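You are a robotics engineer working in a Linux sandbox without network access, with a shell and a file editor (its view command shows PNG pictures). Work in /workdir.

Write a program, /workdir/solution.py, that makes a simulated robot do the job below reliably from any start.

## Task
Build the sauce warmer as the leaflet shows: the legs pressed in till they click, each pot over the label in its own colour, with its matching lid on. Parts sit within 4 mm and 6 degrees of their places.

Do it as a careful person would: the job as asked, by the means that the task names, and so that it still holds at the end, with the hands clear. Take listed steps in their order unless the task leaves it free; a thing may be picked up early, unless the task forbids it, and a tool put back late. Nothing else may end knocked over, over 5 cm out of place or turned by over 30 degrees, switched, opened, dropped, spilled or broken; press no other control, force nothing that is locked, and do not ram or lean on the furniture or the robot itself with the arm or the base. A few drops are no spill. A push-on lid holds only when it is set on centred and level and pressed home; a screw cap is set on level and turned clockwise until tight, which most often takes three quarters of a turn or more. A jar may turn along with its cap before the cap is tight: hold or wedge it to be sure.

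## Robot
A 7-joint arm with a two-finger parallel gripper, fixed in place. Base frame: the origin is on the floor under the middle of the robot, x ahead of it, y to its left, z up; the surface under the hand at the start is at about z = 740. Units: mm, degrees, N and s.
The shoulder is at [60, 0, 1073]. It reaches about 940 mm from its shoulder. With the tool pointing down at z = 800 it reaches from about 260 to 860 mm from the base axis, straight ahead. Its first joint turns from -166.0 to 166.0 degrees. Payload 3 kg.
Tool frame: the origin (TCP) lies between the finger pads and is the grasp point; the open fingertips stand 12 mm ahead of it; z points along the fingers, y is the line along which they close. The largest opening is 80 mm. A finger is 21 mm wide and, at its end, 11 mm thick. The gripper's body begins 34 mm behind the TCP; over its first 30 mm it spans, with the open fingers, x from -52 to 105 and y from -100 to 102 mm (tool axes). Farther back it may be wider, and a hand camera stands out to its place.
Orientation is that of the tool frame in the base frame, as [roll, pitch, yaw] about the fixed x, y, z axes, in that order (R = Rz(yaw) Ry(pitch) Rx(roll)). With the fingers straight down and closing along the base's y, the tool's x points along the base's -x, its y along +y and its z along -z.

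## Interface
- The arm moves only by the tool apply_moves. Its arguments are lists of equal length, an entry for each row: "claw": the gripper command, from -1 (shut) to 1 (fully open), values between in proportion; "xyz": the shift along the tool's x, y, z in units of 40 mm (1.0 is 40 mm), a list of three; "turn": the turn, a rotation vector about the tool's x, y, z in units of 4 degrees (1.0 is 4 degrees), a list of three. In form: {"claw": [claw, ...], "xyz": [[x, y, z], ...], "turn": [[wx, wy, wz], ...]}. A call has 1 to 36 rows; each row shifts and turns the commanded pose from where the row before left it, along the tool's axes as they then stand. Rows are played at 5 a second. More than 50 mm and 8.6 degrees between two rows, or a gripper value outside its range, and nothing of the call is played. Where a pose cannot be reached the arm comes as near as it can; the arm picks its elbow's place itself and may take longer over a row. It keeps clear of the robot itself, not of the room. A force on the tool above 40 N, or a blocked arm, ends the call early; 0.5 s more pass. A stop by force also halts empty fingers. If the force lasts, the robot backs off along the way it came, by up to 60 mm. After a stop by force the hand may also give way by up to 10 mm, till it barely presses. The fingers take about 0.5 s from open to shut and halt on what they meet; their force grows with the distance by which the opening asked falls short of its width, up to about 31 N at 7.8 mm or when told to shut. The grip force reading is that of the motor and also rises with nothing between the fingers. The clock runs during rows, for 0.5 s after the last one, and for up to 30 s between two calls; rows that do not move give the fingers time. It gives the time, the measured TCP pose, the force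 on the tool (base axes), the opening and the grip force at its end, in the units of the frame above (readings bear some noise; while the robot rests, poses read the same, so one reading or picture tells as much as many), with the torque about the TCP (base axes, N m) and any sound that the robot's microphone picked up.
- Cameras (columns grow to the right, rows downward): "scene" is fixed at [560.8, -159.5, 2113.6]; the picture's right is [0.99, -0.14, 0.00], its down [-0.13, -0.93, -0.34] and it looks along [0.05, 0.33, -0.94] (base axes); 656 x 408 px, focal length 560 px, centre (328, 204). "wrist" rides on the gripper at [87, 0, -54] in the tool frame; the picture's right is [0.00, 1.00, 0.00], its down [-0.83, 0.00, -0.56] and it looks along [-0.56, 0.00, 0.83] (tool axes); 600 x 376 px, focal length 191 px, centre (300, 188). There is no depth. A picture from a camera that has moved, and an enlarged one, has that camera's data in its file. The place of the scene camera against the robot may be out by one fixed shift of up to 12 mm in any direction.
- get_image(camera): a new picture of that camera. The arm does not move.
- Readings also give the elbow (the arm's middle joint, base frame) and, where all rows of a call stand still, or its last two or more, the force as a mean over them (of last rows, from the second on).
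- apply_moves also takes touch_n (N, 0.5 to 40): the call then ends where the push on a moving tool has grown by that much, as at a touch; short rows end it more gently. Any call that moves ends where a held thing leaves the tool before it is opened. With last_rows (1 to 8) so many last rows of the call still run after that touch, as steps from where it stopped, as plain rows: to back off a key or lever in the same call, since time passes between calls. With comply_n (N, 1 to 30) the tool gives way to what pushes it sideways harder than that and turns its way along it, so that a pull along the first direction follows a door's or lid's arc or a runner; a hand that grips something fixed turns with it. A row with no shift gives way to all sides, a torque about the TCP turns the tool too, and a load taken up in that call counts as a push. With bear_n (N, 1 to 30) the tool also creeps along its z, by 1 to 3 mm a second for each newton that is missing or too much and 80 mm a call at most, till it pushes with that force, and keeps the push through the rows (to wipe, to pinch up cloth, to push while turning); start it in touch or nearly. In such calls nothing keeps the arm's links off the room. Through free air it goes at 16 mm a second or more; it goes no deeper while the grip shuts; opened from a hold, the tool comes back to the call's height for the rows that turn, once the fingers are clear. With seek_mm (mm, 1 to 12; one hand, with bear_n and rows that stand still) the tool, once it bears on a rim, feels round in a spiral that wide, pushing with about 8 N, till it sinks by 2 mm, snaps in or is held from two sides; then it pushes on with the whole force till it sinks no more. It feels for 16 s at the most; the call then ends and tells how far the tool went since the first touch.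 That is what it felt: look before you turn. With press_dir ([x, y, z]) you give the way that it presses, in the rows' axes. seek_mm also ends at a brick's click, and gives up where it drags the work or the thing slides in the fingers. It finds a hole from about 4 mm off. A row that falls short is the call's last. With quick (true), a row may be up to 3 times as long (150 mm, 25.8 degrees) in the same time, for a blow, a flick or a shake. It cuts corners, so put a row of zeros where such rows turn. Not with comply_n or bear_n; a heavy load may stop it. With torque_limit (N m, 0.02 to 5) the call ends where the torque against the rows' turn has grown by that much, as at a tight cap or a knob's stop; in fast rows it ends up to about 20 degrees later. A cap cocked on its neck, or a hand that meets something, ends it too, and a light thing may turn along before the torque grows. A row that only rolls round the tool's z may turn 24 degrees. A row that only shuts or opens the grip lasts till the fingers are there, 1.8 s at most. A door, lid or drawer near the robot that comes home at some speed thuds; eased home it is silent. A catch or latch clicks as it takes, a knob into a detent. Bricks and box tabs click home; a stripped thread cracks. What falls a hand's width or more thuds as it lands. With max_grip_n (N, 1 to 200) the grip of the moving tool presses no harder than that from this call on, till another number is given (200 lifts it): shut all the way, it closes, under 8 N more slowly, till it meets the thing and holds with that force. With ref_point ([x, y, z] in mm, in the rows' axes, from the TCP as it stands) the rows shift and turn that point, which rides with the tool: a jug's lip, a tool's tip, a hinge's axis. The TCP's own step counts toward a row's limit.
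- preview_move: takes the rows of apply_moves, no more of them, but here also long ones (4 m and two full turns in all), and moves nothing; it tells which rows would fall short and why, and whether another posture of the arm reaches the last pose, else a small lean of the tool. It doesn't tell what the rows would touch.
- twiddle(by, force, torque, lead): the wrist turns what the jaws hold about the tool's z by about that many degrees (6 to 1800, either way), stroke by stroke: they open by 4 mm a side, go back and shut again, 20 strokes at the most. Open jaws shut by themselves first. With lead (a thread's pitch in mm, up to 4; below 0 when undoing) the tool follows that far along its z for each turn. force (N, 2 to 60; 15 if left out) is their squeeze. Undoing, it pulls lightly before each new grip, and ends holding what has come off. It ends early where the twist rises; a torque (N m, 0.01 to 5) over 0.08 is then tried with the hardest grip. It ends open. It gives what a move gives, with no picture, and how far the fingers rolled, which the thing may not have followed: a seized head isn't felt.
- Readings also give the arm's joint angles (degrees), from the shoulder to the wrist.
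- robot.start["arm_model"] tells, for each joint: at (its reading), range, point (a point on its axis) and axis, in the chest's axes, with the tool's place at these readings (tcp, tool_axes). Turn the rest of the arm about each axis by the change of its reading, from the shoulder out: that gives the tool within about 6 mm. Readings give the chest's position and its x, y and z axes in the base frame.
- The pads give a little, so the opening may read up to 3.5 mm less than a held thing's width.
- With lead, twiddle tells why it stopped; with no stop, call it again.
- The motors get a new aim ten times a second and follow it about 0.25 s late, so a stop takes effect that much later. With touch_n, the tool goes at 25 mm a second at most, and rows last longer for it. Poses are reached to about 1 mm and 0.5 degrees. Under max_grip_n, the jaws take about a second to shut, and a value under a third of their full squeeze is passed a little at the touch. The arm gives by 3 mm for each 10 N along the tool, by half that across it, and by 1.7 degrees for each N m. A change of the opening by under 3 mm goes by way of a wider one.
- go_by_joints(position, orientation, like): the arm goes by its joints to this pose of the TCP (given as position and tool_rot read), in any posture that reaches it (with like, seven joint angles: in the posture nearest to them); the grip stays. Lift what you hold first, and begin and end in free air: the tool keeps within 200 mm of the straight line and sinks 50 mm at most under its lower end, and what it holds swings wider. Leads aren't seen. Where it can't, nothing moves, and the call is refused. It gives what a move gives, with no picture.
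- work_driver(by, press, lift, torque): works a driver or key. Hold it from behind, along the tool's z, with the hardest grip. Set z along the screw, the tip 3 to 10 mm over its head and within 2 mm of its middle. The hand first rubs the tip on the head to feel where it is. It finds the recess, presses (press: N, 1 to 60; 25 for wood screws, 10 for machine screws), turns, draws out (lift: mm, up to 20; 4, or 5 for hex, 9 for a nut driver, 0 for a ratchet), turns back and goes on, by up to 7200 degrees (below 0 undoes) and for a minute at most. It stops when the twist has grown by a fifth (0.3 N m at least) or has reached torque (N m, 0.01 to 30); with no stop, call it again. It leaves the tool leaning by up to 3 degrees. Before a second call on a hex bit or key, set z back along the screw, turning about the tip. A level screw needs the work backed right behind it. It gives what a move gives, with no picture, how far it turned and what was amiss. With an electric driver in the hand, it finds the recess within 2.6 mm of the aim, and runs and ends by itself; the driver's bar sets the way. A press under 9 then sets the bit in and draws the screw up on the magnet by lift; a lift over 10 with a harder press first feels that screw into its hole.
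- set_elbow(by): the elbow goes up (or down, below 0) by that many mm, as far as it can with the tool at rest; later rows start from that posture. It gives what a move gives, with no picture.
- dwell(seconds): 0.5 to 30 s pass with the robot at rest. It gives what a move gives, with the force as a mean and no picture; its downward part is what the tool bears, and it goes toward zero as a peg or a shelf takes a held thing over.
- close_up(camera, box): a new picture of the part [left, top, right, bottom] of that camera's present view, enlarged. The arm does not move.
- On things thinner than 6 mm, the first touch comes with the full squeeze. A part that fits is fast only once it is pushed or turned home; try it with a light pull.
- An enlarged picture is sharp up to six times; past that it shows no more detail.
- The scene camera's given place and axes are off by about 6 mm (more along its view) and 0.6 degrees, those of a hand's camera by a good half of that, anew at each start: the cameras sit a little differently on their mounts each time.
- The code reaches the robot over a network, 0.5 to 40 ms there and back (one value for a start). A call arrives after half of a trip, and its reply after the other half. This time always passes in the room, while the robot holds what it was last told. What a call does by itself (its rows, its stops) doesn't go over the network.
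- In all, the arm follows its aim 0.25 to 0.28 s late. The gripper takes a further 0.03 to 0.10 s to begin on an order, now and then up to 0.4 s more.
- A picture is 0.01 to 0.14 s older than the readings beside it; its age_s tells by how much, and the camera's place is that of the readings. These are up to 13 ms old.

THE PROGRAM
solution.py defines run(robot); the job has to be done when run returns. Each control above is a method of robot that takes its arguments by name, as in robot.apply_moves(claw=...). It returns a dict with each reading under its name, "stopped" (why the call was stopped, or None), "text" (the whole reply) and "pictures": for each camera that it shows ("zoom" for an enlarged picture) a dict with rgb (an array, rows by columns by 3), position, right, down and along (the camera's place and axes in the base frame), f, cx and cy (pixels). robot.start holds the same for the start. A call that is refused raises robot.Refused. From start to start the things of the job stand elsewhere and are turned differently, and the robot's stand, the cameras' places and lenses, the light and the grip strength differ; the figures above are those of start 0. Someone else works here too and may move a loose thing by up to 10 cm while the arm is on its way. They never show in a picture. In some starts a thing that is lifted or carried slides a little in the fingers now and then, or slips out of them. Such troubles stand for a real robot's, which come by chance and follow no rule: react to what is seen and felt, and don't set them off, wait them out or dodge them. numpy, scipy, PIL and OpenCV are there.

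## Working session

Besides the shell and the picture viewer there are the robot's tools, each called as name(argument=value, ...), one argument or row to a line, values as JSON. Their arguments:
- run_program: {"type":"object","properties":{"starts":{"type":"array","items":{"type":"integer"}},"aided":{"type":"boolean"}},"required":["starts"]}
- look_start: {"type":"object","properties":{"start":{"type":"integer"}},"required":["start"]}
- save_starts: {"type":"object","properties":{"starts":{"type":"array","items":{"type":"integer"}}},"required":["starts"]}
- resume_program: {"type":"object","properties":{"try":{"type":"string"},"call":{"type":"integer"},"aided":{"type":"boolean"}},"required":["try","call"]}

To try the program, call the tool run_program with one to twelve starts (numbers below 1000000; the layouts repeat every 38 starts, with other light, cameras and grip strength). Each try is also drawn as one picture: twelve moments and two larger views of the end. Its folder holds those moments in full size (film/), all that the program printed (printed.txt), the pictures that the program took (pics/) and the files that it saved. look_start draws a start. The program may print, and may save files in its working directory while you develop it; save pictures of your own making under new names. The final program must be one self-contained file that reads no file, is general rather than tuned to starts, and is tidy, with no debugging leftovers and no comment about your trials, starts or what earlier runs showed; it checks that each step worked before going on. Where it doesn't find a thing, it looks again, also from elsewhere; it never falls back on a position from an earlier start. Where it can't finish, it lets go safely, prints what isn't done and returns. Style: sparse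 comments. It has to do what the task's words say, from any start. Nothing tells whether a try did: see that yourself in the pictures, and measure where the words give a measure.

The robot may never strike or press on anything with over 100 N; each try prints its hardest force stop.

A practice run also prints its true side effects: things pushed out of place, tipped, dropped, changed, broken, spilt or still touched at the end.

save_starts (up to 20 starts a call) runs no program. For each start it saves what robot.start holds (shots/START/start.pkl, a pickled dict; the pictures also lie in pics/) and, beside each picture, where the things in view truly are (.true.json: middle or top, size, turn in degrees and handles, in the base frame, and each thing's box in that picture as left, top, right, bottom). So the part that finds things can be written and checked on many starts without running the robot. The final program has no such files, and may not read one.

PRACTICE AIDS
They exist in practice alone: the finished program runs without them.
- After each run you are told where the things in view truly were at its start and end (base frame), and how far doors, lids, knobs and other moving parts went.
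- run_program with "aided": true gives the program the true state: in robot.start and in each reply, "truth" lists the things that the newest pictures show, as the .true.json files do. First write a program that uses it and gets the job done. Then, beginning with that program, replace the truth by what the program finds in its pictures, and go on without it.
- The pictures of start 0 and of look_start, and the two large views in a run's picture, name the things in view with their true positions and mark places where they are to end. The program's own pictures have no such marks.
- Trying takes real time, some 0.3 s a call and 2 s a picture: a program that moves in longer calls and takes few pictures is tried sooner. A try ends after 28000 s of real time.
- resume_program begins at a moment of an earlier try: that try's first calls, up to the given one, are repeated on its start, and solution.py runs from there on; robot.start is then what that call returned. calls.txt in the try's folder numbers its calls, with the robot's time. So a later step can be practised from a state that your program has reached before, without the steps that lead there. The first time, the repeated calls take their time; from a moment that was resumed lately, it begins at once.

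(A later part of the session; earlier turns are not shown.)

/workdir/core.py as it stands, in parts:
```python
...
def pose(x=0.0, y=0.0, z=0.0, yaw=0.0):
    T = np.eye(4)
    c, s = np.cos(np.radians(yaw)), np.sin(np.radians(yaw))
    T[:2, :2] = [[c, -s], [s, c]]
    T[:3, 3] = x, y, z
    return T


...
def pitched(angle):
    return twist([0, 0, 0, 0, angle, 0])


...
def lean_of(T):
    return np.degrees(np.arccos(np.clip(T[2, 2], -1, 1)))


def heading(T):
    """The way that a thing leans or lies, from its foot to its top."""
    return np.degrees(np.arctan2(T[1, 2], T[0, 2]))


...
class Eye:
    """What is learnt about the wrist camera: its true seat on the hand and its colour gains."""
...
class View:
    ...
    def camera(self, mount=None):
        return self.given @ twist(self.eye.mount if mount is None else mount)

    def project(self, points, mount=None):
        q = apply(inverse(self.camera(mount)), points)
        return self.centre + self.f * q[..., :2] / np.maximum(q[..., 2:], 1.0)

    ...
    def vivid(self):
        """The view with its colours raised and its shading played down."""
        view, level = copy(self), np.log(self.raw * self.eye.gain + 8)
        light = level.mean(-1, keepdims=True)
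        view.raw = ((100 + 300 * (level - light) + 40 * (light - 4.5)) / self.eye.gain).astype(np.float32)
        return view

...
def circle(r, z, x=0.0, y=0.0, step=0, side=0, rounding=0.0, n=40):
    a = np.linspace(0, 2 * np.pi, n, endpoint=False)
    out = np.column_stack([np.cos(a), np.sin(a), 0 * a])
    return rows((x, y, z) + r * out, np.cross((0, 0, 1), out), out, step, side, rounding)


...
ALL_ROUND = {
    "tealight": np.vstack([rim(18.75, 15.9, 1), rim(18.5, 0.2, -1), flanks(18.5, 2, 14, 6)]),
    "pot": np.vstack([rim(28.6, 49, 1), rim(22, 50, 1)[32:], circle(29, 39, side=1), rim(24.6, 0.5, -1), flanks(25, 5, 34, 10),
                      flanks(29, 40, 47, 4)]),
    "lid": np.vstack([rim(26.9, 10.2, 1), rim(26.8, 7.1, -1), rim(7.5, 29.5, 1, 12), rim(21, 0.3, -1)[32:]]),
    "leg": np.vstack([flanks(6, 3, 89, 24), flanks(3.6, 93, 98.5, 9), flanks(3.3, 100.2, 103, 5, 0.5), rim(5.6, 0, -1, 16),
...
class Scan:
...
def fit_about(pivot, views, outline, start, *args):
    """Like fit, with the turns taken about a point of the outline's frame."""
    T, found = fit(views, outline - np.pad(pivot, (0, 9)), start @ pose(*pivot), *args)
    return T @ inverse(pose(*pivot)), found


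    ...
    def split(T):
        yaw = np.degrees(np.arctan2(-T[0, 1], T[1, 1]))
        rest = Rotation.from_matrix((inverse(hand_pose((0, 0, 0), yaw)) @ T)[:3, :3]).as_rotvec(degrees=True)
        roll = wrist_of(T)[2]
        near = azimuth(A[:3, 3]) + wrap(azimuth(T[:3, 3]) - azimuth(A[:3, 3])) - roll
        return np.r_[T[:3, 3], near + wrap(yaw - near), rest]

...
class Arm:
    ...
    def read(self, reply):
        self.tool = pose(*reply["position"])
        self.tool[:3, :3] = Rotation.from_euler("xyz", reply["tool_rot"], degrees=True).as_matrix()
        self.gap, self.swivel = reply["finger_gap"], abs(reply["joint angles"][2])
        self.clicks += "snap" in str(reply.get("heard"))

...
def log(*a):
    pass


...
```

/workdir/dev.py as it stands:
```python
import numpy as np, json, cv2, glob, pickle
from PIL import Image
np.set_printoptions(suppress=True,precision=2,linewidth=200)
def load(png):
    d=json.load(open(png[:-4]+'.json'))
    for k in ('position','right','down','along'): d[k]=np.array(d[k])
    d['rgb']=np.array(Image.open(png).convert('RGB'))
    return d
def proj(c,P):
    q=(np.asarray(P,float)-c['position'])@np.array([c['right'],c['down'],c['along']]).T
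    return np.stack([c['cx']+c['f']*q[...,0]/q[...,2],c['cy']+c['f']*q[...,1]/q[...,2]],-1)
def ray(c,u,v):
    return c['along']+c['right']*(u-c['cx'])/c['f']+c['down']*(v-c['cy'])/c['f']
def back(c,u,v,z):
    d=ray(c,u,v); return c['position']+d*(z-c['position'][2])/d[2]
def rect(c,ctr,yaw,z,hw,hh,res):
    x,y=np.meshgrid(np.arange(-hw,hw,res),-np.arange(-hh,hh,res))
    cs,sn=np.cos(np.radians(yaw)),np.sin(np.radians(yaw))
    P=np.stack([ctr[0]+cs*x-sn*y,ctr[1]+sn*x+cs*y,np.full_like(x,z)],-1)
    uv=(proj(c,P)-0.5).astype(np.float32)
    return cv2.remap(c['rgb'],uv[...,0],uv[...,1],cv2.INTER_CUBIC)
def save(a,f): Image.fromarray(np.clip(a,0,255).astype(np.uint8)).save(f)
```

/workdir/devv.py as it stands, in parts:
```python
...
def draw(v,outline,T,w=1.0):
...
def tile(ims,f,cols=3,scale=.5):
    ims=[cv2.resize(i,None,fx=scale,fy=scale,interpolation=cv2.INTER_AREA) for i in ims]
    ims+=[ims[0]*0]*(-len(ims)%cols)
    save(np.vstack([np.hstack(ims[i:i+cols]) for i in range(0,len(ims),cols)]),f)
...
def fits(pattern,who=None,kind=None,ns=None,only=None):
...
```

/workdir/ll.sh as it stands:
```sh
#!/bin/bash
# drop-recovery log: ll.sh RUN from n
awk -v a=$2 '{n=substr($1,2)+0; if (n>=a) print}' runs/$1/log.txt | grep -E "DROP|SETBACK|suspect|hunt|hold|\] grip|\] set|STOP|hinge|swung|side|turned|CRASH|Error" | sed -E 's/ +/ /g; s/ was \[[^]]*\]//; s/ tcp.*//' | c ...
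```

```bash
cd /workdir && for a in "240 565" "240 1159" "230 254" "230 693" "251 421" "257 359"; do set -- $a; echo "== $1"; ./ll.sh 055_start$1 $2 14 | grep -v DROP | cut -c1-80; done; cat src/c_edges.py | sed -n 1,217p
```

```text
== 240
[565 1073s] SETBACK dropped on purpose
[582 1095s] suspect red pot 0.45 [483.36 369.95] 742.00
[588 1106s] hunt red pot 0.42 [486.47 371.74 756.36] 172.71 -34.65
[588 1106s] suspect red pot 0.38 [436.29 293.06] 845.00
[594 1122s] hunt red pot 0.44 [434.07 271.67 870.14] 19.52 -92.81
[594 1122s] suspect red pot 0.35 [453.79 191.74] 845.00
[601 1139s] hunt red pot 0.28 [407.97 307.3 781.13] 29.35 -71.27
[601 1139s] suspect black pot 0.78 [484.07 369.37] 742.00
[607 1160s] hunt black pot 0.45 [486.45 371.5 756.79] 172.27 -28.51
[607 1160s] suspect black pot 0.48 [402.33 233.77] 845.00
[615 1179s] hunt black pot 0.34 [399.17 250.89 857.32] 60.02 -71.84
[615 1179s] suspect black pot 0.44 [448.54 190.75] 845.00
[621 1195s] hunt black pot 0.30 [427.89 186.6 879.96] 89.11 47.82
== 240
[1159 2509s] SETBACK dropped on purpose
[1176 2532s] suspect red pot 0.42 [618.38 170.6 ] 742.00
[1182 2543s] hunt red pot 0.53 [615.1 171.36 768.28] 163.29 -37.57
[1182 2543s] suspect red pot 0.28 [364.57 286.61] 845.00
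[1190 2560s] hunt red pot 0.29 [412.79 307.14 792.4 ] 83.52 3.05
[1190 2560s] suspect black pot 0.80 [484.29 368.94] 742.00
[1196 2582s] hunt black pot 0.43 [486.51 371.36 756.71] 172.92 -29.68
[1196 2582s] suspect black pot 0.47 [403.24 233.98] 845.00
[1204 2600s] hunt black pot 0.33 [403.76 248.25 861.32] 70.83 34.25
[1204 2600s] suspect black pot 0.43 [449.23 191.53] 845.00
[1210 2616s] hunt black pot 0.31 [452.42 215. 880.38] 84.79 -134.12
[1216 2632s] hunt black pot 0.31 [444.87 272.88 815.59] 37.95 -75.90
[1216 2632s] suspect pink pot 0.76 [618.78 167.95] 742.00
== 230
[254 369s] SETBACK dropped on purpose
[273 395s] suspect red pot 0.92 [606.26 418.36] 742.00
[279 406s] hunt red pot 0.40 [599.01 414.57 770.38] 179.62 58.77
[279 406s] suspect red pot 0.38 [593.07 368.33] 845.00
[286 424s] hunt red pot 0.32 [594.44 382.41 867.3 ] 92.10 -141.44
[286 424s] suspect red pot 0.32 [486.02 376.11] 845.00
[294 449s] hunt red pot 0.16 [465.35 432.51 775.33] 71.85 -54.11
[305 479s] suspect red pot 0.92 [605.79 418.31] 742.00
[313 494s] hunt red pot 0.38 [601.4 415.97 762.81] 12.85 -143.94
[313 494s] suspect red pot 0.38 [593.14 368.6 ] 845.00
[320 512s] hunt red pot 0.28 [584.9 393.21 755.6 ] 58.52 64.60
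[320 512s] suspect red pot 0.31 [534.47 309.18] 845.00
[326 533s] hunt red pot 0.19 [470.27 442.24 793.41] 33.35 -142.62
== 230
[693 1368s] SETBACK dropped on purpose
[710 1391s] suspect red pot 0.87 [601.03 408.52] 742.00
[717 1402s] hunt red pot 0.50 [593.32 403.62 764.77] 82.35 35.96
[717 1402s] suspect red pot 0.31 [454.86 307.9 ] 845.00
[725 1420s] hunt red pot 0.15 [470.23 428.59 823.85] 29.83 -29.62
[725 1420s] suspect black pot 0.59 [452.76 307.27] 845.00
[734 1444s] hunt black pot 0.34 [456.4 310.2 856.5] 53.84 37.00
[734 1444s] suspect black pot 0.52 [414.96 350.09] 845.00
[743 1467s] hunt black pot 0.31 [425.48 363.98 751.4 ] 70.43 56.77
[743 1467s] suspect black pot 0.50 [482.48 262.18] 845.00
[752 1491s] hunt black pot 0.29 [495.17 270.23 762.41] 60.27 35.08
[759 1512s] hunt black pot 0.31 [519.38 358.68 851.33] 29.53 163.49
[770 1541s] suspect red pot 0.87 [601.03 408.52] 742.00
== 251
[421 624s] SETBACK dropped on purpose
[438 646s] suspect black pot 0.57 [518.97 426.5 ] 845.00
[445 658s] hunt black pot 0.25 [518.85 429.15 857.67] 20.54 22.70
[445 658s] suspect black pot 0.46 [382.25 404.36] 845.00
[454 676s] hunt black pot 0.28 [392.21 419.34 852.42] 47.64 49.22
[454 676s] suspect black pot 0.32 [400.02 482.33] 845.00
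[462 699s] hunt black pot 0.22 [466.38 490.28 823.78] 70.41 -145.94
[474 728s] suspect black pot 0.57 [518.97 426.5 ] 845.00
[482 742s] hunt black pot 0.22 [511.25 428.19 861.72] 9.16 129.03
[482 742s] suspect black pot 0.46 [382.25 404.36] 845.00
[491 761s] hunt black pot 0.31 [388.16 399.69 872.34] 76.17 47.27
[491 761s] suspect black pot 0.32 [400.51 482.88] 845.00
[499 784s] hunt black pot 0.20 [455.77 499.38 821.77] 67.38 -103.46
== 257
[359 552s] SETBACK dropped on purpose
[376 574s] suspect black pot 0.30 [383.48 447.52] 845.00
[384 587s] hunt black pot 0.28 [353.77 541.09 842.97] 28.71 -69.34
[396 616s] suspect black pot 0.41 [325.2 382.3] 845.00
[404 630s] hunt black pot 0.29 [330.53 406.11 872.18] 158.01 138.86
[404 630s] suspect black pot 0.30 [383.48 447.52] 845.00
[413 653s] hunt black pot 0.27 [356.67 540.75 834.25] 22.19 -157.41
[413 653s] SETBACK no black pot was found
[432 688s] suspect black pot 0.44 [325.06 382.76] 845.00
[438 698s] hunt black pot 0.28 [329.73 402.16 875.4 ] 151.64 -41.07
[438 698s] suspect black pot 0.30 [385.25 448.3 ] 845.00
[444 719s] hunt black pot 0.27 [354.41 539.93 844.7 ] 30.86 -80.00
[453 746s] suspect black pot 0.43 [325.01 380.61] 845.00


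# ---------------------------------------------------------------- edge fitting
# An outline has a row for each edge point: place, tangent, outward direction, the sign of the step in
# brightness going outward (0: any), the side it shows on (1: near, -1: far, 0: all), and its rounding.
FLANK = 2

def rows(places, tangents, normals, step, side, rounding=0.0):
    n = len(places)
    columns = [np.broadcast_to(c, (n, 3)) for c in (places, tangents, normals)]
    return np.hstack(columns + [np.tile((step, side, rounding), (n, 1))])


def circle(r, z, x=0.0, y=0.0, step=0, side=0, rounding=0.0, n=40):
    a = np.linspace(0, 2 * np.pi, n, endpoint=False)
    out = np.column_stack([np.cos(a), np.sin(a), 0 * a])
    return rows((x, y, z) + r * out, np.cross((0, 0, 1), out), out, step, side, rounding)


def flanks(r, low, high, n=14, taper=0.0):
    """The two silhouette lines of an upright cylinder or cone; facing() puts them where an eye sees them."""
    places = np.linspace((r, 0, low), (r - taper * (high - low), 0, high), n)
    return np.vstack([rows(places, (-taper, 0, 1), (0, s, 0), 0, FLANK) for s in (-1, 1)])


def rim(r, z, face, n=32):
    """The edge of a cylinder's top (face 1) or bottom (face -1), for a view from any side."""
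    near = circle(r, z, side=1, n=n)
    return np.vstack([near, rows(near[:, :3], near[:, 3:6], (0, 0, face), 0, 1)])


def facing(outline, eye):
    """The part of an outline that shows from there."""
    outline = outline.copy()
    flank = outline[:, 10] == FLANK
    r, side = outline[flank, 0], outline[flank, 7]
    angle = np.arctan2(eye[1], eye[0]) + side * np.arccos(np.minimum(r / np.hypot(*eye[:2]), 1))
    outline[flank, 6:8] = np.column_stack([np.cos(angle), np.sin(angle)])
    outline[flank, :2] = outline[flank, 6:8] * r[:, None]
    outline[flank, 3:5] = outline[flank, 6:8] * outline[flank, 3:4]
    return outline[flank | (((eye - outline[:, :3]) * outline[:, 6:9]).sum(1) * outline[:, 10] >= 0)]


def rectangle(half_x, half_y, z, x=0.0, y=0.0, step=0, side=0, spacing=5.0):
    parts = []
    for out, depth, half in (((1, 0, 0), half_x, half_y), ((0, 1, 0), half_y, half_x)):
        along = np.linspace(-0.85, 0.85, max(5, int(2 * half / spacing)))[:, None] * half
        for normal in (np.array(out), -np.array(out)):
            tangent = np.cross((0, 0, 1), normal)
            parts.append(rows((x, y, z) + normal * depth + along * tangent, tangent, normal, step, side))
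    return np.vstack(parts)


def base_outline(holes=range(4), wells=range(3)):
    parts = [rectangle(145, 63.5, 0, step=1, side=-1, spacing=9)]
    parts += [rectangle(39.5, 10.25, 0, k * PITCH, LABEL_ROW, step=-1) for k in (-1, 0, 1)]
    parts += [circle(6.25, 0, CORNERS[k][0], CORNERS[k][1] + ROW, step=1, n=32) for k in holes]
    parts += [circle(20, 0, (k - 1) * PITCH, ROW, step=1) for k in wells]
    return np.vstack(parts)


def plate_outline(holes=range(3), pins=True):
    parts = [rectangle(135, 45, 5, spacing=6)] + [circle(26, 5, (k - 1) * PITCH, n=48) for k in holes]
    return np.vstack(parts + [circle(4.25, 5, x, y, n=12) for x, y in CORNERS if pins])


BAR = rectangle(48, 6, 0, spacing=1.2)
RACK_PLACES = (-90.0, -30.0, 30.0, 90.0)
RACK_OUTLINE = np.vstack([rectangle(110, 13, 0, side=-1)] + [circle(7, 0, x, step=1, n=24) for x in RACK_PLACES])
LEG_TOP = np.vstack([circle(5.9, 91.3, step=-1, side=1), flanks(3.6, 94, 98.5, 2), flanks(3.3, 100.2, 103, 4, 0.5),
                     circle(1.3, 104, side=-1, n=12)])
OUTLINES = {
    "tealight": np.vstack([circle(18.8, 16.2, side=-1, n=60), circle(18.8, 15.5, side=1, n=60)]),
    "pot": np.vstack([circle(22, 50, n=60), circle(28.4, 48.9, side=-1, rounding=0.5), circle(29, 39, side=1),
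                      circle(24.9, 4.6, side=1)]),
    "lid": np.vstack([circle(26.9, 10.4, side=-1, n=60), circle(26.8, 7.1, side=1, n=60), circle(6.3, 30.5, n=20),
                      circle(7.9, 28.8, side=-1, n=20)]),
    "leg": np.vstack([LEG_TOP, flanks(6, 22, 84, 10)]),
    "plate": plate_outline(),
}
ALL_ROUND = {
    "tealight": np.vstack([rim(18.75, 15.9, 1), rim(18.5, 0.2, -1), flanks(18.5, 2, 14, 6)]),
    "pot": np.vstack([rim(28.6, 49, 1), rim(22, 50, 1)[32:], circle(29, 39, side=1), rim(24.6, 0.5, -1), flanks(25, 5, 34, 10),
                      flanks(29, 40, 47, 4)]),
    "lid": np.vstack([rim(26.9, 10.2, 1), rim(26.8, 7.1, -1), rim(7.5, 29.5, 1, 12), rim(21, 0.3, -1)[32:]]),
    "leg": np.vstack([flanks(6, 3, 89, 24), flanks(3.6, 93, 98.5, 9), flanks(3.3, 100.2, 103, 5, 0.5), rim(5.6, 0, -1, 16),
                      rim(5.8, 91.6, 1, 16)]),
}


class Scan:
    """Edge strength across each visible point of an outline in one view, over +-width mm."""

    def __init__(self, view, outline, T, width, mount=None):
        self.view = view
        camera = view.camera(mount)
        outline = facing(outline, apply(inverse(T), camera[:3, 3]))
        at = lambda d: view.project(apply(T, outline[:, :3] + d), mount)
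        uv = at(0)
        normal = unit(at(0.1 * outline[:, 3:6]) - uv) @ [[0, 1], [-1, 0]]
        normal *= np.sign(((at(0.1 * outline[:, 6:9]) - uv) * normal).sum(1))[:, None]
        mm = np.maximum(apply(inverse(camera) @ T, outline[:, :3])[:, 2], 1.0) / view.f
        typical = np.median(mm)
        self.step = max(typical / 2, width / 40)
        blur = max(0.9 * typical, 0.25, width / 12)
        reach, margin = int(max(width, 1.5 * typical) / self.step) + 1, int(2 * blur / self.step) + 1
        offsets = np.arange(-reach - margin, reach + margin + 1) * self.step
        path = uv[:, None] + normal[:, None] * ((offsets + outline[:, 11:]) / mm[:, None])[..., None]
        seen = view.sees(path)
        keep = seen[:, reach + margin]
        colour = view.sample(view.raw, path) * view.eye.gain
        slope = gaussian_filter1d(colour, blur / self.step, axis=1, order=1) * (2.5 * blur / self.step)
        strength = np.where(outline[:, 9:10] == 0, np.sqrt((slope ** 2).mean(-1)), slope.mean(-1) * outline[:, 9:10])
        strength /= np.sqrt(colour.mean((1, 2)) + 20)[:, None]
        clear = cv2.erode(seen.astype(np.uint8), np.ones((1, 2 * margin + 1), np.uint8))
        self.strength = np.maximum(strength * clear, 0)[keep, margin:-margin]
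        self.offsets = offsets[margin:-margin]
        self.points, self.uv, self.across = outline[keep, :3], uv[keep], (normal * mm[:, None])[keep]
        self.pixel = typical

    def moved(self, T, mount):
        return ((self.view.project(apply(T, self.points), mount) - self.uv) * self.across).sum(1)

    def edges(self):
        """Offset and weight of the likeliest edge at each point."""
        s = self.strength
        peaks = (s[:, 1:-1] >= s[:, :-2]) & (s[:, 1:-1] > s[:, 2:])
        nearness = 1 - 0.6 * (self.offsets[1:-1] / self.offsets[-1]) ** 2
        k = (s[:, 1:-1] * peaks * nearness).argmax(1)
        i = np.arange(len(s))
        a, b, c = s[i, k], s[i, k + 1], s[i, k + 2]
        offset = self.offsets[k + 1] + self.step * np.clip(0.5 * (a - c) / (a - 2 * b + c - 1e-9), -1, 1)
        return offset, peaks[i, k] * ramp(b, 0.25, 1.2)

    def votes(self, shifts):
        k = np.clip(np.rint((shifts - self.offsets[0]) / self.step).astype(int), -1, len(self.offsets))
        return np.pad(np.tanh(self.strength / 1.5), ((0, 0), (0, 1)))[np.arange(len(k))[:, None], k].sum(0)


def fit(views, outline, start, spread, search=0.0, widths=(3.0, 2.0, 1.2, 1.0), calibrate=False):
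    """Moves an outline onto the views' edges; returns its pose and the share of it that was found.

    spread is the doubt in each of the six freedoms of start (0: fixed). With search, shifts up to
    that size, and turns in proportion, are tried first. With calibrate, the camera's seat on the hand is fitted as well.
    """
    if not views:
        return start, 0.0
    eye = views[0].eye
    spread = np.r_[spread, (3, 3, 3, 0.5, 0.5, 0.5) if calibrate else np.zeros(6)]
    free = np.flatnonzero(spread)
    x = np.r_[np.zeros(6), eye.mount]

    def linearise(width):
        scans = [Scan(v, outline, start @ twist(x[:6]), width, x[6:]) for v in views]
        scans = [s for s in scans if len(s.points) > 3]
        if not scans:
            return scans, None
        nudged = [x + 0.02 * np.eye(12)[k] for k in free]
        return scans, [np.column_stack([s.moved(start @ twist(n[:6]), n[6:]) / 0.02 for n in nudged]) for s in scans]

    if search:
        box = spread * search / spread[:3].max()
        scans, slopes = linearise(1.2 * search + 0.7 * np.radians(box[3:6].max()) * abs(outline[:, :3]).max())
        dice, best = np.random.default_rng(0), np.zeros((1, len(free)))
        for scale in (1.0, 0.3, 0.2, 0.1, 0.05) if scans else ():
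            trials = np.repeat(best, 200 * len(free) ** 2 // len(best), 0)
            trials = np.clip(trials + scale * box[free] * dice.uniform(-1, 1, trials.shape), -box[free], box[free])
            best = trials[np.argsort(-sum(s.votes(J @ trials.T) for s, J in zip(scans, slopes)))[:40]]
        x[free] += best[0]
    found = 0.0
    for width in widths:
        scans, slopes = linearise(width)
        if not scans:
            return start, 0.0
        offset, weight = (np.concatenate(c) for c in zip(*(s.edges() for s in scans)))
        pixel = np.concatenate([np.full(len(s.points), s.pixel) for s in scans])
        J, change, prior = np.vstack(slopes), np.zeros(len(free)), 1 / spread[free] ** 2
        noise = np.hypot(0.15, 0.3 * pixel)
        for _ in range(6):
            w = 0.3 * weight / noise ** 2 / (1 + ((offset - J @ change) / np.maximum(noise, width / 4)) ** 2)
            change = np.linalg.solve(J.T * w @ J + np.diag(prior), J.T @ (w * offset) - prior * x[free])
        x[free] += change
        found = float(np.mean(weight * (abs(offset - J @ change) < 2.5 * noise)))
    if calibrate:
        eye.mount = x[6:]
    return start @ twist(x[:6]), found


def fit_about(pivot, views, outline, start, *args):
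    """Like fit, with the turns taken about a point of the outline's frame."""
    T, found = fit(views, outline - np.pad(pivot, (0, 9)), start @ pose(*pivot), *args)
    return T @ inverse(pose(*pivot)), found


def search_widely(views, outline, place, box):
    """The pose, within a wide box of shifts and turns round a place, that has most edges along the outline."""
    dice, best = np.random.default_rng(0), np.zeros((1, 6))
    segments = outline[::4, :3], outline[::4, :3] + outline[::4, 3:6]
    for scale, blur in ((1, 7), (0.3, 7), (0.15, 6), (0.1, 4), (0.05, 3), (0.03, 2)):
        trials = np.repeat(best, 16000 // len(best), 0) + scale * dice.uniform(-1, 1, (16000, 6)) * box
        turns, votes = Rotation.from_euler("xyz", trials[:, 3:], degrees=True).as_matrix(), 0
        ends = [points @ turns.transpose(0, 2, 1) + trials[:, None, :3] + place for points in segments]
        for view in views:
            uv, ahead = (view.project(points) for points in ends)
            (x, y), (c, s) = np.moveaxis(unit(ahead - uv), -1, 0), np.moveaxis(view.sample(view.grain(blur, place), uv), -1, 0)
            square_on = ramp((turns[..., 2] * unit(view.camera()[:3, 3] - place - trials[:, :3])).sum(1), 0.1, 0.6)
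            votes = votes + square_on * (c * (x * x - y * y) + 2 * s * x * y).sum(1)
        order = np.argsort(-votes)
        best = trials[order[:200]]
    T = pose(*place + best[0, :3])
    T[:3, :3] = turns[order[0]]
    return T


LEVEL = np.array([5, 5, 0, 0, 0, 3.0])
STANDING = np.array([5, 5, 0, 0, 0, 0.0])
LEANING = np.array([0.8, 0.8, 0, 4, 4, 0])
```

```bash
cd /workdir && cat t_show.py devv.py t_pics.py; ls -la runs/055_start240 | head; ls runs/055_start240/pics | wc -l; du -sh runs; df -h . | tail -1; cat t_fall4.py | head -40
```

```text
from devv import *
import sys
ims=[]
for spec in sys.argv[1:]:
    d,ns=spec.split(':'); ns=[int(n) for n in ns.split(',')]
    for f in fits('runs/'+d,ns=ns):
        if f['n'] in ns and len(f['V'])==1:
            print(d,f['n'],f['who'],f['name'],round(f['out'][1],2)); ims.append(draw(f['V'][0],f['outline'],f['out'][0]))
tile(ims,'tmp/h.png',3 if len(ims)>4 else 2,.42 if len(ims)>4 else .6)
from dev import load,save,np,glob,json
import core
from core import *
CAM=np.eye(4); CAM[:3]=np.column_stack([[0,1,0],[-.8290,0,-.5592],[-.5592,0,.8290],[87,0,-54]])
def view(f,eye,gap=80):
    d=load(f); G=np.eye(4); G[:3]=np.column_stack([d[k] for k in ("right","down","along","position")])
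    return View(d,eye,G@inverse(CAM),gap)
def draw(v,outline,T,w=1.0):
    im=np.clip(v.raw,0,255).astype(np.uint8).copy(); S=2
    im=cv2.resize(im,None,fx=S,fy=S,interpolation=cv2.INTER_CUBIC)
    s=Scan(v,outline,T,w)
    if len(s.points):
        o,wt=s.edges()
        fo=facing(outline,apply(inverse(T),v.camera()[:3,3])); rd=np.array([fo[np.flatnonzero((fo[:,:3]==p).all(1))][:,11].max() for p in s.points])
        for uv,oo,ww in zip(s.uv+s.across*(rd/(s.across**2).sum(1))[:,None],o,wt):
            cv2.circle(im,tuple(((uv*S-.5)*8).astype(int)),10,(0,255,0) if ww>.5 and abs(oo)<.5 else (255,255,0) if ww>0.05 and abs(oo)<.5 else (255,0,0),-1,cv2.LINE_AA,3)
    return im
def tile(ims,f,cols=3,scale=.5):
    ims=[cv2.resize(i,None,fx=scale,fy=scale,interpolation=cv2.INTER_AREA) for i in ims]
    ims+=[ims[0]*0]*(-len(ims)%cols)
    save(np.vstack([np.hstack(ims[i:i+cols]) for i in range(0,len(ims),cols)]),f)
import pickle
def fits(pattern,who=None,kind=None,ns=None,only=None):
    for d in sorted(glob.glob(pattern)):
        try: F=pickle.load(open(d+'/fits.pkl','rb'))
        except FileNotFoundError: continue
        files=[f for f in sorted(glob.glob(d+'/pics/*.png'),key=lambda f:int(f.split('/')[-1].split('_')[0])) if not f.split('/')[-1].startswith('000_') and 'scene' not in f]
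        for f in F:
            if only and not only(f) or who and f["who"]!=who or kind and f['kind']!=kind or ns and f['n'] not in ns: continue
            eye=Eye(); eye.mount,eye.gain=f['mount'],f['gain']
            f['V']=[View(load(files[i]),eye,t,g) for i,t,g in f['views']]; f['run']=d; f['files']=[files[i] for i,t,g in f['views']]
            yield f
import sys,glob,json,os
d=sys.argv[1]; a,b=int(sys.argv[2]),int(sys.argv[3]); out=[]
for f in sorted(glob.glob(f'runs/{d}/pics/*.json')):
    n=os.path.basename(f)[:-5]
    if a<=int(n[:3])<=b:
        j=json.load(open(f)); out.append(n[:5]+':%d,%d,%d'%tuple(j['position']))
print(' '.join(out))
total 357852
drwxr-xr-x   4 agent agent      4096 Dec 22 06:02 .
drwxr-xr-x 263 agent agent     12288 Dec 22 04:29 ..
-rw-r--r--   1 agent agent   6390417 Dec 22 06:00 calls.pkl
-rw-r--r--   1 agent agent     48183 Jan  1  1970 calls.txt
drwxr-xr-x   2 agent agent      4096 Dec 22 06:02 film
-rw-r--r--   1 agent agent   1542462 Jan  1  1970 film.png
-rw-r--r--   1 agent agent 358199132 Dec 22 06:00 fits.pkl
-rw-r--r--   1 agent agent     52169 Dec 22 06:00 log.txt
drwxr-xr-x   2 agent agent     65536 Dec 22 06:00 pics
1562
9.3G	runs
/dev/vda        252G   11G   71G  14% /
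from t_fall import *
def chroma(v,k):
    v=copy(v); L=np.log(v.raw*v.eye.gain+8); m=L.mean(-1,keepdims=True)
    v.raw=((100+k[0]*(L-m)+k[1]*(m-4.5))/v.eye.gain).astype(np.float32); return v
O=np.vstack([flanks(6,3,89,24),flanks(3.9,93,98,12),flanks(2.3,100.7,101.3,2),rim(5.6,0,-1,16),rim(5.8,91.6,1,16)])
items=[]
for name,D,w in data(*sys.argv[1:]):
    hulls=[p.hull(p.T) for p in w.parts if p.T is not None]
    for v,e in zip(D['second'],D['first']): v.compare(e)
    ch=Chart([v.without(hulls) for v in D['second']],w.base[:2,3],660,3)
    for i in D['items']:
        p=i['part']; c=np.array(i['truth']['centre'])
        if p.kind!='leg': continue
        T,sc=max((ch.find(fallen_template(p.kind,p.colour,z),np.arange(0,180,8),~ch.beyond([pose(*c)],50)) for z in (TABLE+2,BASE_TOP)),key=lambda r:r[1])
        items.append((T,w.floor(T),i,c))
for k in (None,(300,40),(300,15)):
  print(k)
  for T,floor,i,c in items:
    V=[chroma(v,k) for v in i['views']] if k else i['views']; out=[]
    for yaw in (0,180):
        R=[fit_about((0,0,52),V,O,pose(*T[:2,3],floor+6+50*abs(np.sin(np.radians(t))),yaw_of(T)+yaw)@pitched(90+t)@pose(z=-52),np.array([.7,3,5,2,1,0]),14) for t in (0,-5,5,-10,10)]
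        out.append(max(R,key=lambda r:r[1]))
    out.sort(key=lambda r:-r[1])
    print('  ',i['truth']['tilt'],[f'{f:.2f} {lean_of(T):.0f} {apply(T,(0,0,52))-c}' for T,f in out])
```

```bash
cd /workdir && cat > t_hunt0.py <<'E'
# builds tmp/hunts.pkl: every close hunt for a pot/lid/tealight in aided runs, with the truth near it
import pickle,glob,re,sys,gc,numpy as np
out=[]
for d in sorted(glob.glob('runs/05[45]_*')+glob.glob('runs/03[345]_*')):
    try: L=open(d+'/log.txt').read().splitlines(); C=pickle.load(open(d+'/calls.pkl','rb'))
    except Exception as e: print(d,e); continue
    files=[f for f in sorted(glob.glob(d+'/pics/*.png'),key=lambda f:int(f.split('/')[-1].split('_')[0])) if not f.split('/')[-1].startswith('000_') and 'scene' not in f]
    if len(files)<20: continue
    H={}; place=None
    for l in L:
        m=re.match(r'\[(\d+) \S+\] suspect (.*?) [\d.]+ \[\s*(\S+)\s+(\S+?)\s*\] (\S+)',l)
        if m: place=[float(m[3]),float(m[4]),float(m[5])]; ps=float(l.split('[')[1].split()[-1])
        m=re.match(r'\[(\d+) \S+\] hunt (.*?) (-?\d\.\d\d) \[(.*?)\]',l)
        if m and m[2].split()[-1] in('pot','lid','tealight'): H[int(m[1])]=dict(run=d,n=int(m[1]),name=m[2],place=place,ps=ps,found=float(m[3]),at=np.array(m[4].split(),float))
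    if not H: continue
    F=pickle.load(open(d+'/fits.pkl','rb'))
    for f in F:
        if f['n'] in H and 'views' not in H[f['n']] and f['who']=='fit_about':
            H[f['n']].update(views=[(files[i],t,g) for i,t,g in f['views']],mount=f['mount'],gain=f['gain'],start=f['start'])
    del F; gc.collect()
    for n,h in H.items():
        if 'views' not in h: continue
        T=[t for c in C if n-8<=c[0]<=n for t in c[3].get('truth') or []]
        h['truth']={ (t['name'],tuple(t['centre'])):t for t in T}.values().__iter__() and list({(t['name'],tuple(t['centre'])):t for t in T}.values())
        h['place']=[*h['start'][:2,3],h['place'][2] if h['place'] else 742]
        out.append(h)
    print(d,len(H))
pickle.dump(out,open('tmp/hunts.pkl','wb'))
print(out[-1]['truth'][0])
E
python3 t_hunt0.py
```

```text
runs/033_start68 35
runs/033_start69 35
runs/033_start70 8
runs/033_start71 36
runs/033_start74 56
runs/033_start94 9
runs/034_start68 16
runs/034_start69 53
runs/034_start70 4
runs/034_start71 9
runs/034_start74 1
runs/034_start94 14
runs/035_start111 3
runs/035_start112 6
runs/035_start132 9
runs/035_start68 3
runs/035_start69 12
runs/035_start94 8
runs/054_start160 8
runs/054_start222 20
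runs/054_start230 14
runs/054_start236 3
runs/054_start239 4
runs/054_start240 56
runs/055_start222 21
runs/055_start230 124
runs/055_start240 185
runs/055_start245 10
runs/055_start251 84
runs/055_start257 51
{'name': 'slate base', 'centre': [359.0, 536.0, 751.0], 'size': [290.0, 127.0, 22.0], 'yaw': 45.0, 'tilt': 0, 'foot_top_z': [740.0, 762.0]}
```

```bash
cd /workdir && cat > t_hunt.py <<'E'
from devv import *
H=pickle.load(open('tmp/hunts.pkl','rb'))
def tname(h):
    w=h['name'].split(); return 'tealight' if len(w)==1 else f"{w[0]} sauce pot" if w[1]=='pot' else f"{w[0]} pot lid"
def cases(kind='pot',per=2):
    seen=Counter()
    for h in H:
        if h['name'].split()[-1]!=kind: continue
        T=[t for t in h['truth'] if t['name']==tname(h) and np.hypot(*(np.array(t['centre'][:2])-h['place'][:2]))<50]
        h['true']=T[-1] if T else None
        key=(h['run'],h['name'],tuple(np.round(np.array(T[-1]['centre'])/8)) if T else ('x',)+tuple(np.round(np.array(h['place'][:2])/40)))
        seen[key]+=1
        if seen[key]<=(per if T else 1): yield h
def views_of(h):
    eye=Eye(); eye.mount,eye.gain=h['mount'],h['gain']
    return [View(load(f),eye,t,g) for f,t,g in h['views']]
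if __name__=='__main__':
    n=0
    for i,h in enumerate(cases(per=1)):
        t=h['true']
        if t: print(i,h['run'][5:],h['n'],h['name'],'tilt',t['tilt'],'z',t['centre'][2],'place',np.round(np.array(h['place'][:2])-t['centre'][:2]),h['ps'],'found',h['found'],np.round(h['at']-t['centre']),len(h['views']))
        else: n+=1
    print(n,'blanks')
E
python3 t_hunt.py
```

```text
0 033_start68 292 pink pot tilt 180 z 765.0 place [-3. -2.] 0.91 found 0.28 [-0. -1. -6.] 3
14 033_start70 273 black pot tilt 47 z 858.0 place [-12. -13.] 0.67 found 0.33 [-8. -6. 10.] 3
17 033_start70 293 black pot tilt 0 z 832.0 place [0. 0.] 0.63 found 0.65 [-0.  1. -0.] 3
18 033_start71 326 red pot tilt 162 z 773.0 place [ 2. -7.] 0.71 found 0.37 [ 1. -1. -8.] 3
24 033_start74 282 black pot tilt 82 z 767.0 place [2. 3.] 0.73 found 0.58 [0. 1. 0.] 3
37 033_start94 275 red pot tilt 61 z 862.0 place [-5.  4.] 0.65 found 0.69 [0. 0. 1.] 3
38 033_start94 310 red pot tilt 47 z 858.0 place [-12.  -2.] 0.58 found 0.41 [1. 2. 6.] 3
39 033_start94 317 red pot tilt 34 z 862.0 place [44. -5.] 0.42 found 0.38 [ 39. -22. -79.] 3
43 033_start94 407 red pot tilt 82 z 771.0 place [ 4. -1.] 0.89 found 0.63 [ 1.  0. -0.] 3
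48 034_start70 311 pink pot tilt 82 z 771.0 place [-1.  1.] 0.89 found 0.58 [-1. -1. -0.] 3
52 034_start71 339 red pot tilt 82 z 767.0 place [ 1. -3.] 0.69 found 0.63 [-1.  0. -1.] 3
54 034_start94 427 red pot tilt 0 z 870.0 place [ -6. -15.] 0.47 found 0.75 [ 1.  1. -0.] 3
64 034_start94 590 black pot tilt 0 z 765.0 place [10.  5.] 0.35 found 0.72 [ 0.  1. -1.] 3
65 034_start94 648 pink pot tilt 0 z 870.0 place [-10. -13.] 0.57 found 0.69 [ 1.  1. -0.] 3
66 035_start111 332 black pot tilt 0 z 870.0 place [-4. -0.] 0.53 found 0.74 [ 1.  0. -0.] 3
67 035_start111 403 pink pot tilt 0 z 769.0 place [1. 4.] 0.54 found 0.69 [ 0. -1.  0.] 3
68 035_start112 300 black pot tilt 82 z 771.0 place [ 8. -5.] 0.66 found 0.5 [ 1.  1. -2.] 3
72 035_start112 391 pink pot tilt 108 z 774.0 place [-2. -5.] 0.9 found 0.56 [ 1.  1. -0.] 3
74 035_start132 371 red pot tilt 82 z 771.0 place [2. 2.] 0.91 found 0.63 [ 0. -0.  0.] 3
75 035_start132 435 black pot tilt 82 z 771.0 place [2. 4.] 0.82 found 0.6 [-0. -1.  0.] 3
76 035_start132 500 pink pot tilt 64 z 775.0 place [-0.  6.] 0.85 found 0.68 [ 1. -1. -0.] 3
77 035_start68 378 pink pot tilt 180 z 765.0 place [-2.  1.] 0.9 found 0.63 [ 0.  1. -1.] 3
78 035_start69 361 black pot tilt 32 z 856.0 place [-32.  12.] 0.35 found 0.31 [-18.   5.  11.] 3
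80 035_start94 365 red pot tilt 83 z 766.0 place [ 2. -3.] 0.82 found 0.57 [ 2.  1. -2.] 3
82 054_start160 249 red pot tilt 82 z 771.0 place [-3. -6.] 0.86 found 0.49 [-0.  0. -2.] 3
84 054_start160 306 red pot tilt 0 z 870.0 place [-10.  -1.] 0.44 found 0.68 [-1. -0.  0.] 3
85 054_start160 350 black pot tilt 0 z 765.0 place [ 3. -2.] 0.45 found 0.73 [ 1. -1. -0.] 3
86 054_start160 485 pink pot tilt 0 z 765.0 place [-3. -5.] 0.5 found 0.68 [-1. -0.  0.] 3
87 054_start222 220 red pot tilt 108 z 774.0 place [ 4. -3.] 0.86 found 0.51 [ 2. -0. -2.] 3
89 054_start222 285 red pot tilt 0 z 765.0 place [-2. -8.] 0.51 found 0.75 [ 0. -1.  1.] 3
90 054_start222 361 black pot tilt 0 z 765.0 place [6. 2.] 0.48 found 0.66 [ 1. -0. -0.] 3
91 054_start222 415 pink pot tilt 83 z 766.0 place [ 4. -1.] 0.85 found 0.53 [1. 0. 1.] 3
97 054_start230 310 red pot tilt 0 z 765.0 place [ 5. 15.] 0.39 found 0.54 [ 1. -0.  0.] 3
99 054_start230 440 red pot tilt 0 z 870.0 place [-1. -6.] 0.44 found 0.67 [ 0.  0. -0.] 3
100 054_start230 509 pink pot tilt 82 z 767.0 place [5. 4.] 0.81 found 0.57 [ 1. -0. -0.] 3
102 054_start230 561 pink pot tilt 0 z 765.0 place [-1. -6.] 0.54 found 0.61 [ 1.  0. -1.] 3
103 054_start236 327 red pot tilt 0 z 870.0 place [-13.  -4.] 0.5 found 0.72 [-1. -1.  0.] 3
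104 054_start236 393 pink pot tilt 0 z 765.0 place [ -1. -12.] 0.48 found 0.64 [-1. -0.  1.] 3
105 054_start236 428 pink pot tilt 0 z 765.0 place [ 3. -9.] 0.49 found 0.74 [0. 0. 0.] 3
106 054_start239 259 red pot tilt 0 z 870.0 place [ -7. -14.] 0.39 found 0.74 [-1. -1.  0.] 3
107 054_start239 342 black pot tilt 0 z 769.0 place [ 8. -1.] 0.53 found 0.73 [-0.  0.  0.] 3
108 054_start239 400 pink pot tilt 0 z 870.0 place [  1. -12.] 0.45 found 0.7 [-0. -1.  0.] 3
109 054_start240 221 red pot tilt 103 z 773.0 place [ 1. -1.] 0.84 found 0.59 [-1.  0. -2.] 3
112 054_start240 276 red pot tilt 82 z 771.0 place [ 2. -5.] 0.88 found 0.54 [-0.  1. -3.] 3
113 054_start240 335 red pot tilt 84 z 766.0 place [5. 4.] 0.79 found 0.66 [-0. -0. -1.] 3
114 054_start240 409 red pot tilt 82 z 767.0 place [1. 3.] 0.9 found 0.58 [-0.  0. -2.] 3
115 054_start240 459 red pot tilt 82 z 767.0 place [-6.  1.] 0.82 found 0.54 [ 0.  0. -3.] 3
117 054_start240 608 black pot tilt 0 z 765.0 place [-5. -3.] 0.46 found 0.65 [ 0.  0. -1.] 3
122 055_start222 213 red pot tilt 83 z 766.0 place [-3. -3.] 0.78 found 0.54 [ 0.  1. -3.] 3
124 055_start222 278 red pot tilt 0 z 765.0 place [-2. -7.] 0.5 found 0.75 [0. 0. 0.] 3
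125 055_start222 354 black pot tilt 0 z 769.0 place [5. 5.] 0.5 found 0.7 [1. 0. 0.] 3
126 055_start222 387 black pot tilt 83 z 771.0 place [3. 2.] 0.77 found 0.51 [ 1. -0. -1.] 3
129 055_start222 447 black pot tilt 0 z 765.0 place [4. 2.] 0.45 found 0.69 [ 0.  0. -0.] 3
130 055_start222 502 pink pot tilt 82 z 767.0 place [6. 2.] 0.84 found 0.52 [ 0. -0. -0.] 3
133 055_start222 567 pink pot tilt 82 z 767.0 place [6. 1.] 0.88 found 0.53 [-0. -0. -1.] 3
135 055_start222 616 pink pot tilt 82 z 766.0 place [-1.  0.] 0.55 found 0.5 [ 1. -0.  1.] 3
136 055_start222 666 pink pot tilt 180 z 765.0 place [1. 4.] 0.54 found 0.49 [ 0. -0. -5.] 3
137 055_start222 714 pink pot tilt 82 z 767.0 place [ -9. -19.] 0.46 found 0.49 [-1. -0. -2.] 3
138 055_start230 279 red pot tilt 110 z 775.0 place [13.  8.] 0.92 found 0.4 [ 6.  5. -5.] 3
140 055_start230 647 red pot tilt 83 z 766.0 place [8. 1.] 0.63 found 0.42 [ 9.  7. -1.] 3
141 055_start230 717 red pot tilt 82 z 767.0 place [8. 6.] 0.87 found 0.5 [ 0.  1. -2.] 3
145 055_start230 759 black pot tilt 46 z 858.0 place [ 5. -0.] 0.5 found 0.31 [-3.  2. -7.] 3
146 055_start230 1354 pink pot tilt 82 z 767.0 place [3. 2.] 0.81 found 0.57 [ 0.  0. -1.] 3
149 055_start230 1547 black pot tilt 36 z 857.0 place [1. 7.] 0.46 found 0.56 [ 1.  0. -0.] 3
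151 055_start230 1600 pink pot tilt 0 z 765.0 place [-3. -5.] 0.52 found 0.58 [ 1. -0. -0.] 3
152 055_start240 220 red pot tilt 0 z 870.0 place [-4. 27.] 0.44 found 0.45 [-0.  4.  1.] 3
156 055_start240 607 black pot tilt 180 z 765.0 place [-2. -3.] 0.78 found 0.45 [ 0. -0. -8.] 3
161 055_start240 1222 pink pot tilt 162 z 773.0 place [ 4. -4.] 0.76 found 0.44 [ 0. -1. -3.] 3
165 055_start245 344 red pot tilt 82 z 767.0 place [-3.  3.] 0.77 found 0.61 [ 1.  1. -1.] 3
166 055_start245 382 red pot tilt 83 z 766.0 place [ 3. -1.] 0.79 found 0.58 [ 1.  0. -1.] 3
169 055_start245 431 red pot tilt 82 z 767.0 place [  4. -15.] 0.64 found 0.65 [ 1.  1. -2.] 3
170 055_start245 477 red pot tilt 0 z 765.0 place [ 1. -7.] 0.51 found 0.77 [ 0. -0.  0.] 3
171 055_start245 559 black pot tilt 0 z 765.0 place [ 7. -7.] 0.42 found 0.76 [ 0. -0.  0.] 3
172 055_start245 642 pink pot tilt 0 z 765.0 place [-6. -6.] 0.45 found 0.69 [1. 0. 0.] 3
173 055_start245 678 pink pot tilt 0 z 765.0 place [-6. -7.] 0.44 found 0.74 [ 1. -0.  0.] 3
174 055_start251 299 red pot tilt 22 z 856.0 place [8. 5.] 0.42 found 0.61 [-0.  0. -1.] 3
175 055_start251 356 black pot tilt 82 z 767.0 place [5. 7.] 0.78 found 0.54 [ 0.  1. -4.] 3
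178 055_start251 412 black pot tilt 0 z 769.0 place [6. 2.] 0.56 found 0.66 [-1.  0. -0.] 3
179 055_start251 445 black pot tilt 49 z 858.0 place [-0. -3.] 0.57 found 0.25 [-0.  0. -0.] 3
183 055_start251 978 pink pot tilt 0 z 765.0 place [-12. -12.] 0.57 found 0.47 [-1. -0.  1.] 3
185 055_start251 1061 pink pot tilt 82 z 771.0 place [4. 1.] 0.89 found 0.5 [-2. -1. -0.] 3
186 055_start251 1200 pink pot tilt 0 z 769.0 place [-6.  1.] 0.6 found 0.54 [ 0.  0. -0.] 3
187 055_start251 1278 black pot tilt 43 z 857.0 place [ 0. -9.] 0.53 found 0.29 [-4. 14.  9.] 3
188 055_start251 1342 pink pot tilt 0 z 769.0 place [-5.  0.] 0.6 found 0.52 [-0.  0. -0.] 3
189 055_start257 256 red pot tilt 0 z 769.0 place [-2.  1.] 0.56 found 0.7 [-0.  1.  0.] 3
190 055_start257 310 black pot tilt 82 z 767.0 place [2. 0.] 0.79 found 0.55 [-1.  1. -0.] 3
194 055_start257 384 black pot tilt 0 z 870.0 place [-19.  24.] 0.3 found 0.28 [-17.  21. -27.] 3
195 055_start257 721 pink pot tilt 83 z 767.0 place [4. 6.] 0.88 found 0.53 [-0.  0. -1.] 3
199 055_start257 882 black pot tilt 48 z 858.0 place [-25. -12.] 0.42 found 0.28 [-33. -29.  20.] 3
200 055_start257 896 pink pot tilt 0 z 870.0 place [ 8. -7.] 0.45 found 0.63 [ 1.  1. -0.] 3
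111 blanks
```

```bash
cd /workdir && cat > t_hunt2.py <<'E'
from t_hunt import *
import sys
C=list(cases(per=1)); ims=[]
for i in map(int,sys.argv[1:]):
    h=C[i]; V=views_of(h); t=h['true']
    for v in V:
        im=cv2.resize(np.clip(v.raw*v.eye.gain,0,255).astype(np.uint8),None,fx=2,fy=2); uv=v.project(np.array([t['centre']]))[0]*2
        cv2.circle(im,tuple(uv.astype(int)),4,(0,255,0),-1); ims.append(im)
tile(ims,'tmp/h.png',3,.36)
E
python3 t_hunt2.py 156 161 179 152 138
```

```text
(no output)
```

View /workdir/tmp/h.png

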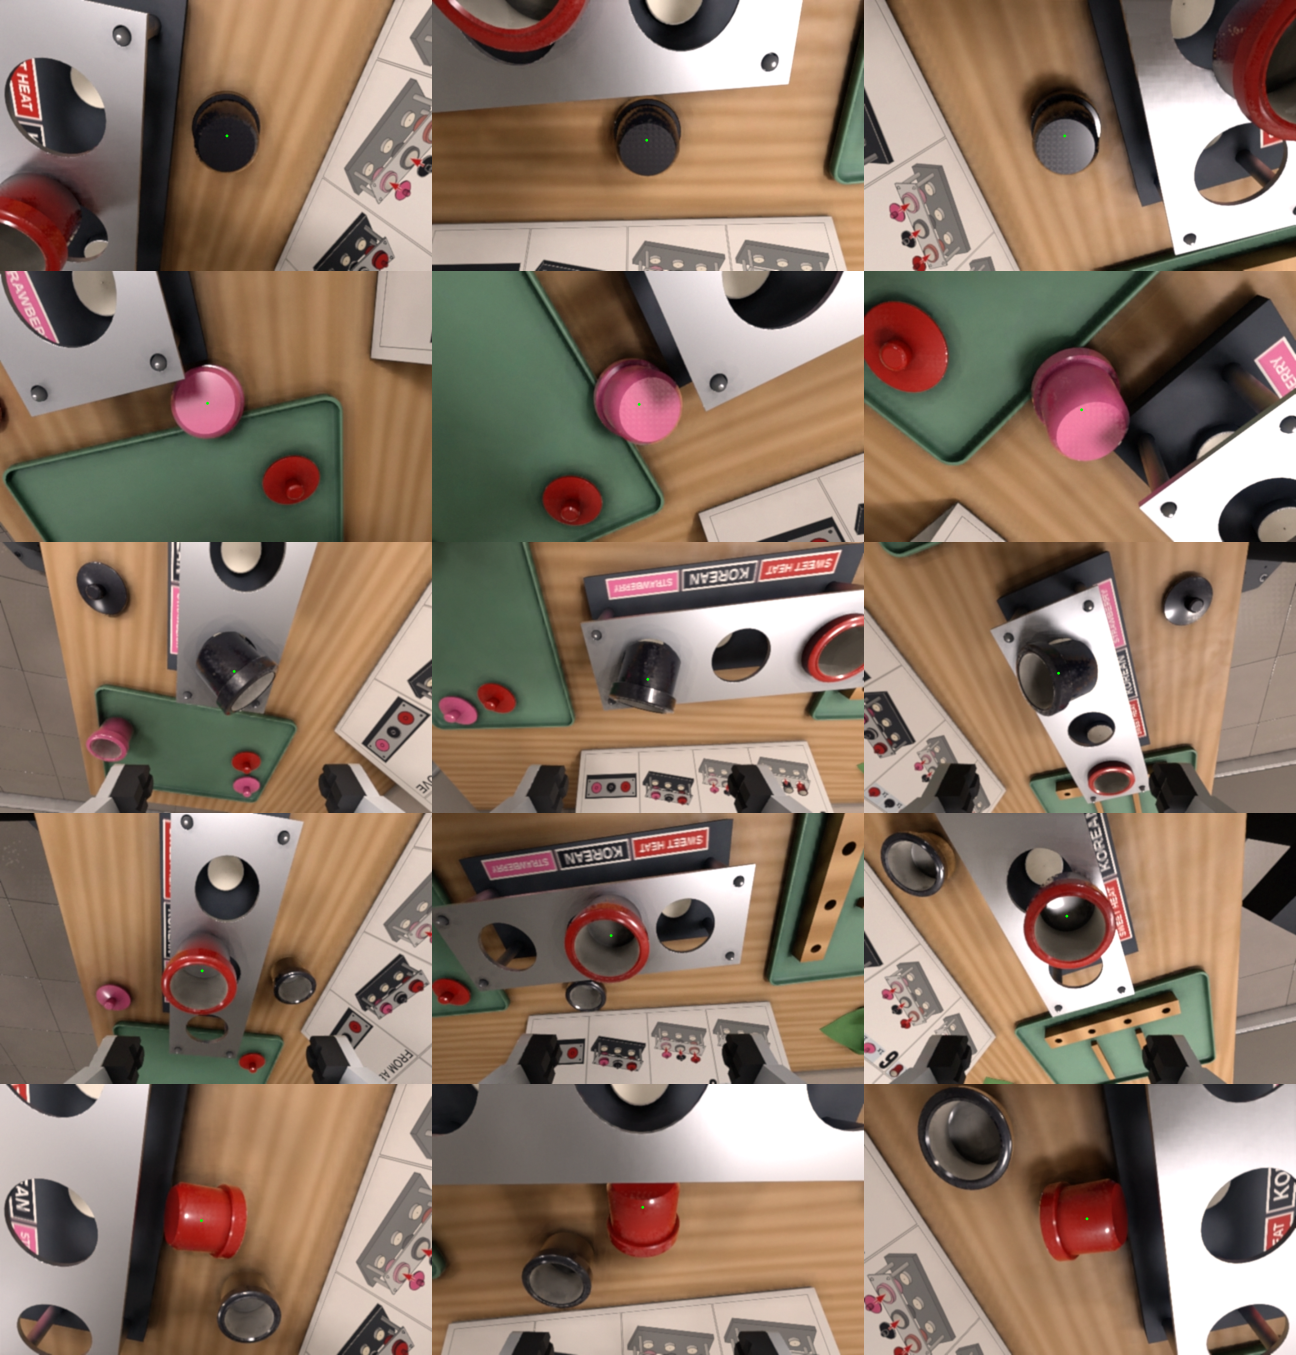

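```bash
cd /workdir && cat > t_hunt3.py <<'E'
from t_hunt import *
import sys
C=list(cases(per=1)); ims=[]
O=ALL_ROUND['pot']
for i in map(int,sys.argv[1:]):
    h=C[i]; V=views_of(h); t=h['true']; W=[v.vivid() for v in V]
    R=[fit_about((0,0,25),W,O,pose(*t['centre'],y)@pitched(t['tilt'])@pose(z=-25),np.array([.5,.5,.3,1,1,0]),0) for y in range(0,360,10)]
    T,f=max(R,key=lambda r:r[1]); print(i,f,fit_about((0,0,25),V,O,T,np.array([.5,.5,.3,1,1,0]),0)[1],heading(T),lean_of(T))
    for v in V:
        im=draw(v,O,T); uv=(v.project(np.array([t['centre']]))[0]*2).astype(int); r=int(2*48*v.f/np.linalg.norm(v.camera()[:3,3]-t['centre']))
        im=cv2.copyMakeBorder(im,r,r,r,r,0)[uv[1]:uv[1]+2*r,uv[0]:uv[0]+2*r]; ims.append(cv2.resize(im,(400,400)))
tile(ims,'tmp/h.png',3,1)
E
OMP_NUM_THREADS=1 python3 t_hunt3.py 156 161 179
```

```text
156 0.4684292504778023 0.5301016264246023 84.39263144387971 178.59687800294554
161 0.49637391654846474 0.44047121736999606 -24.152749485807316 162.52497340502936
179 0.5668271191823236 0.6449199251470316 24.323833910553898 49.223307988345596
```

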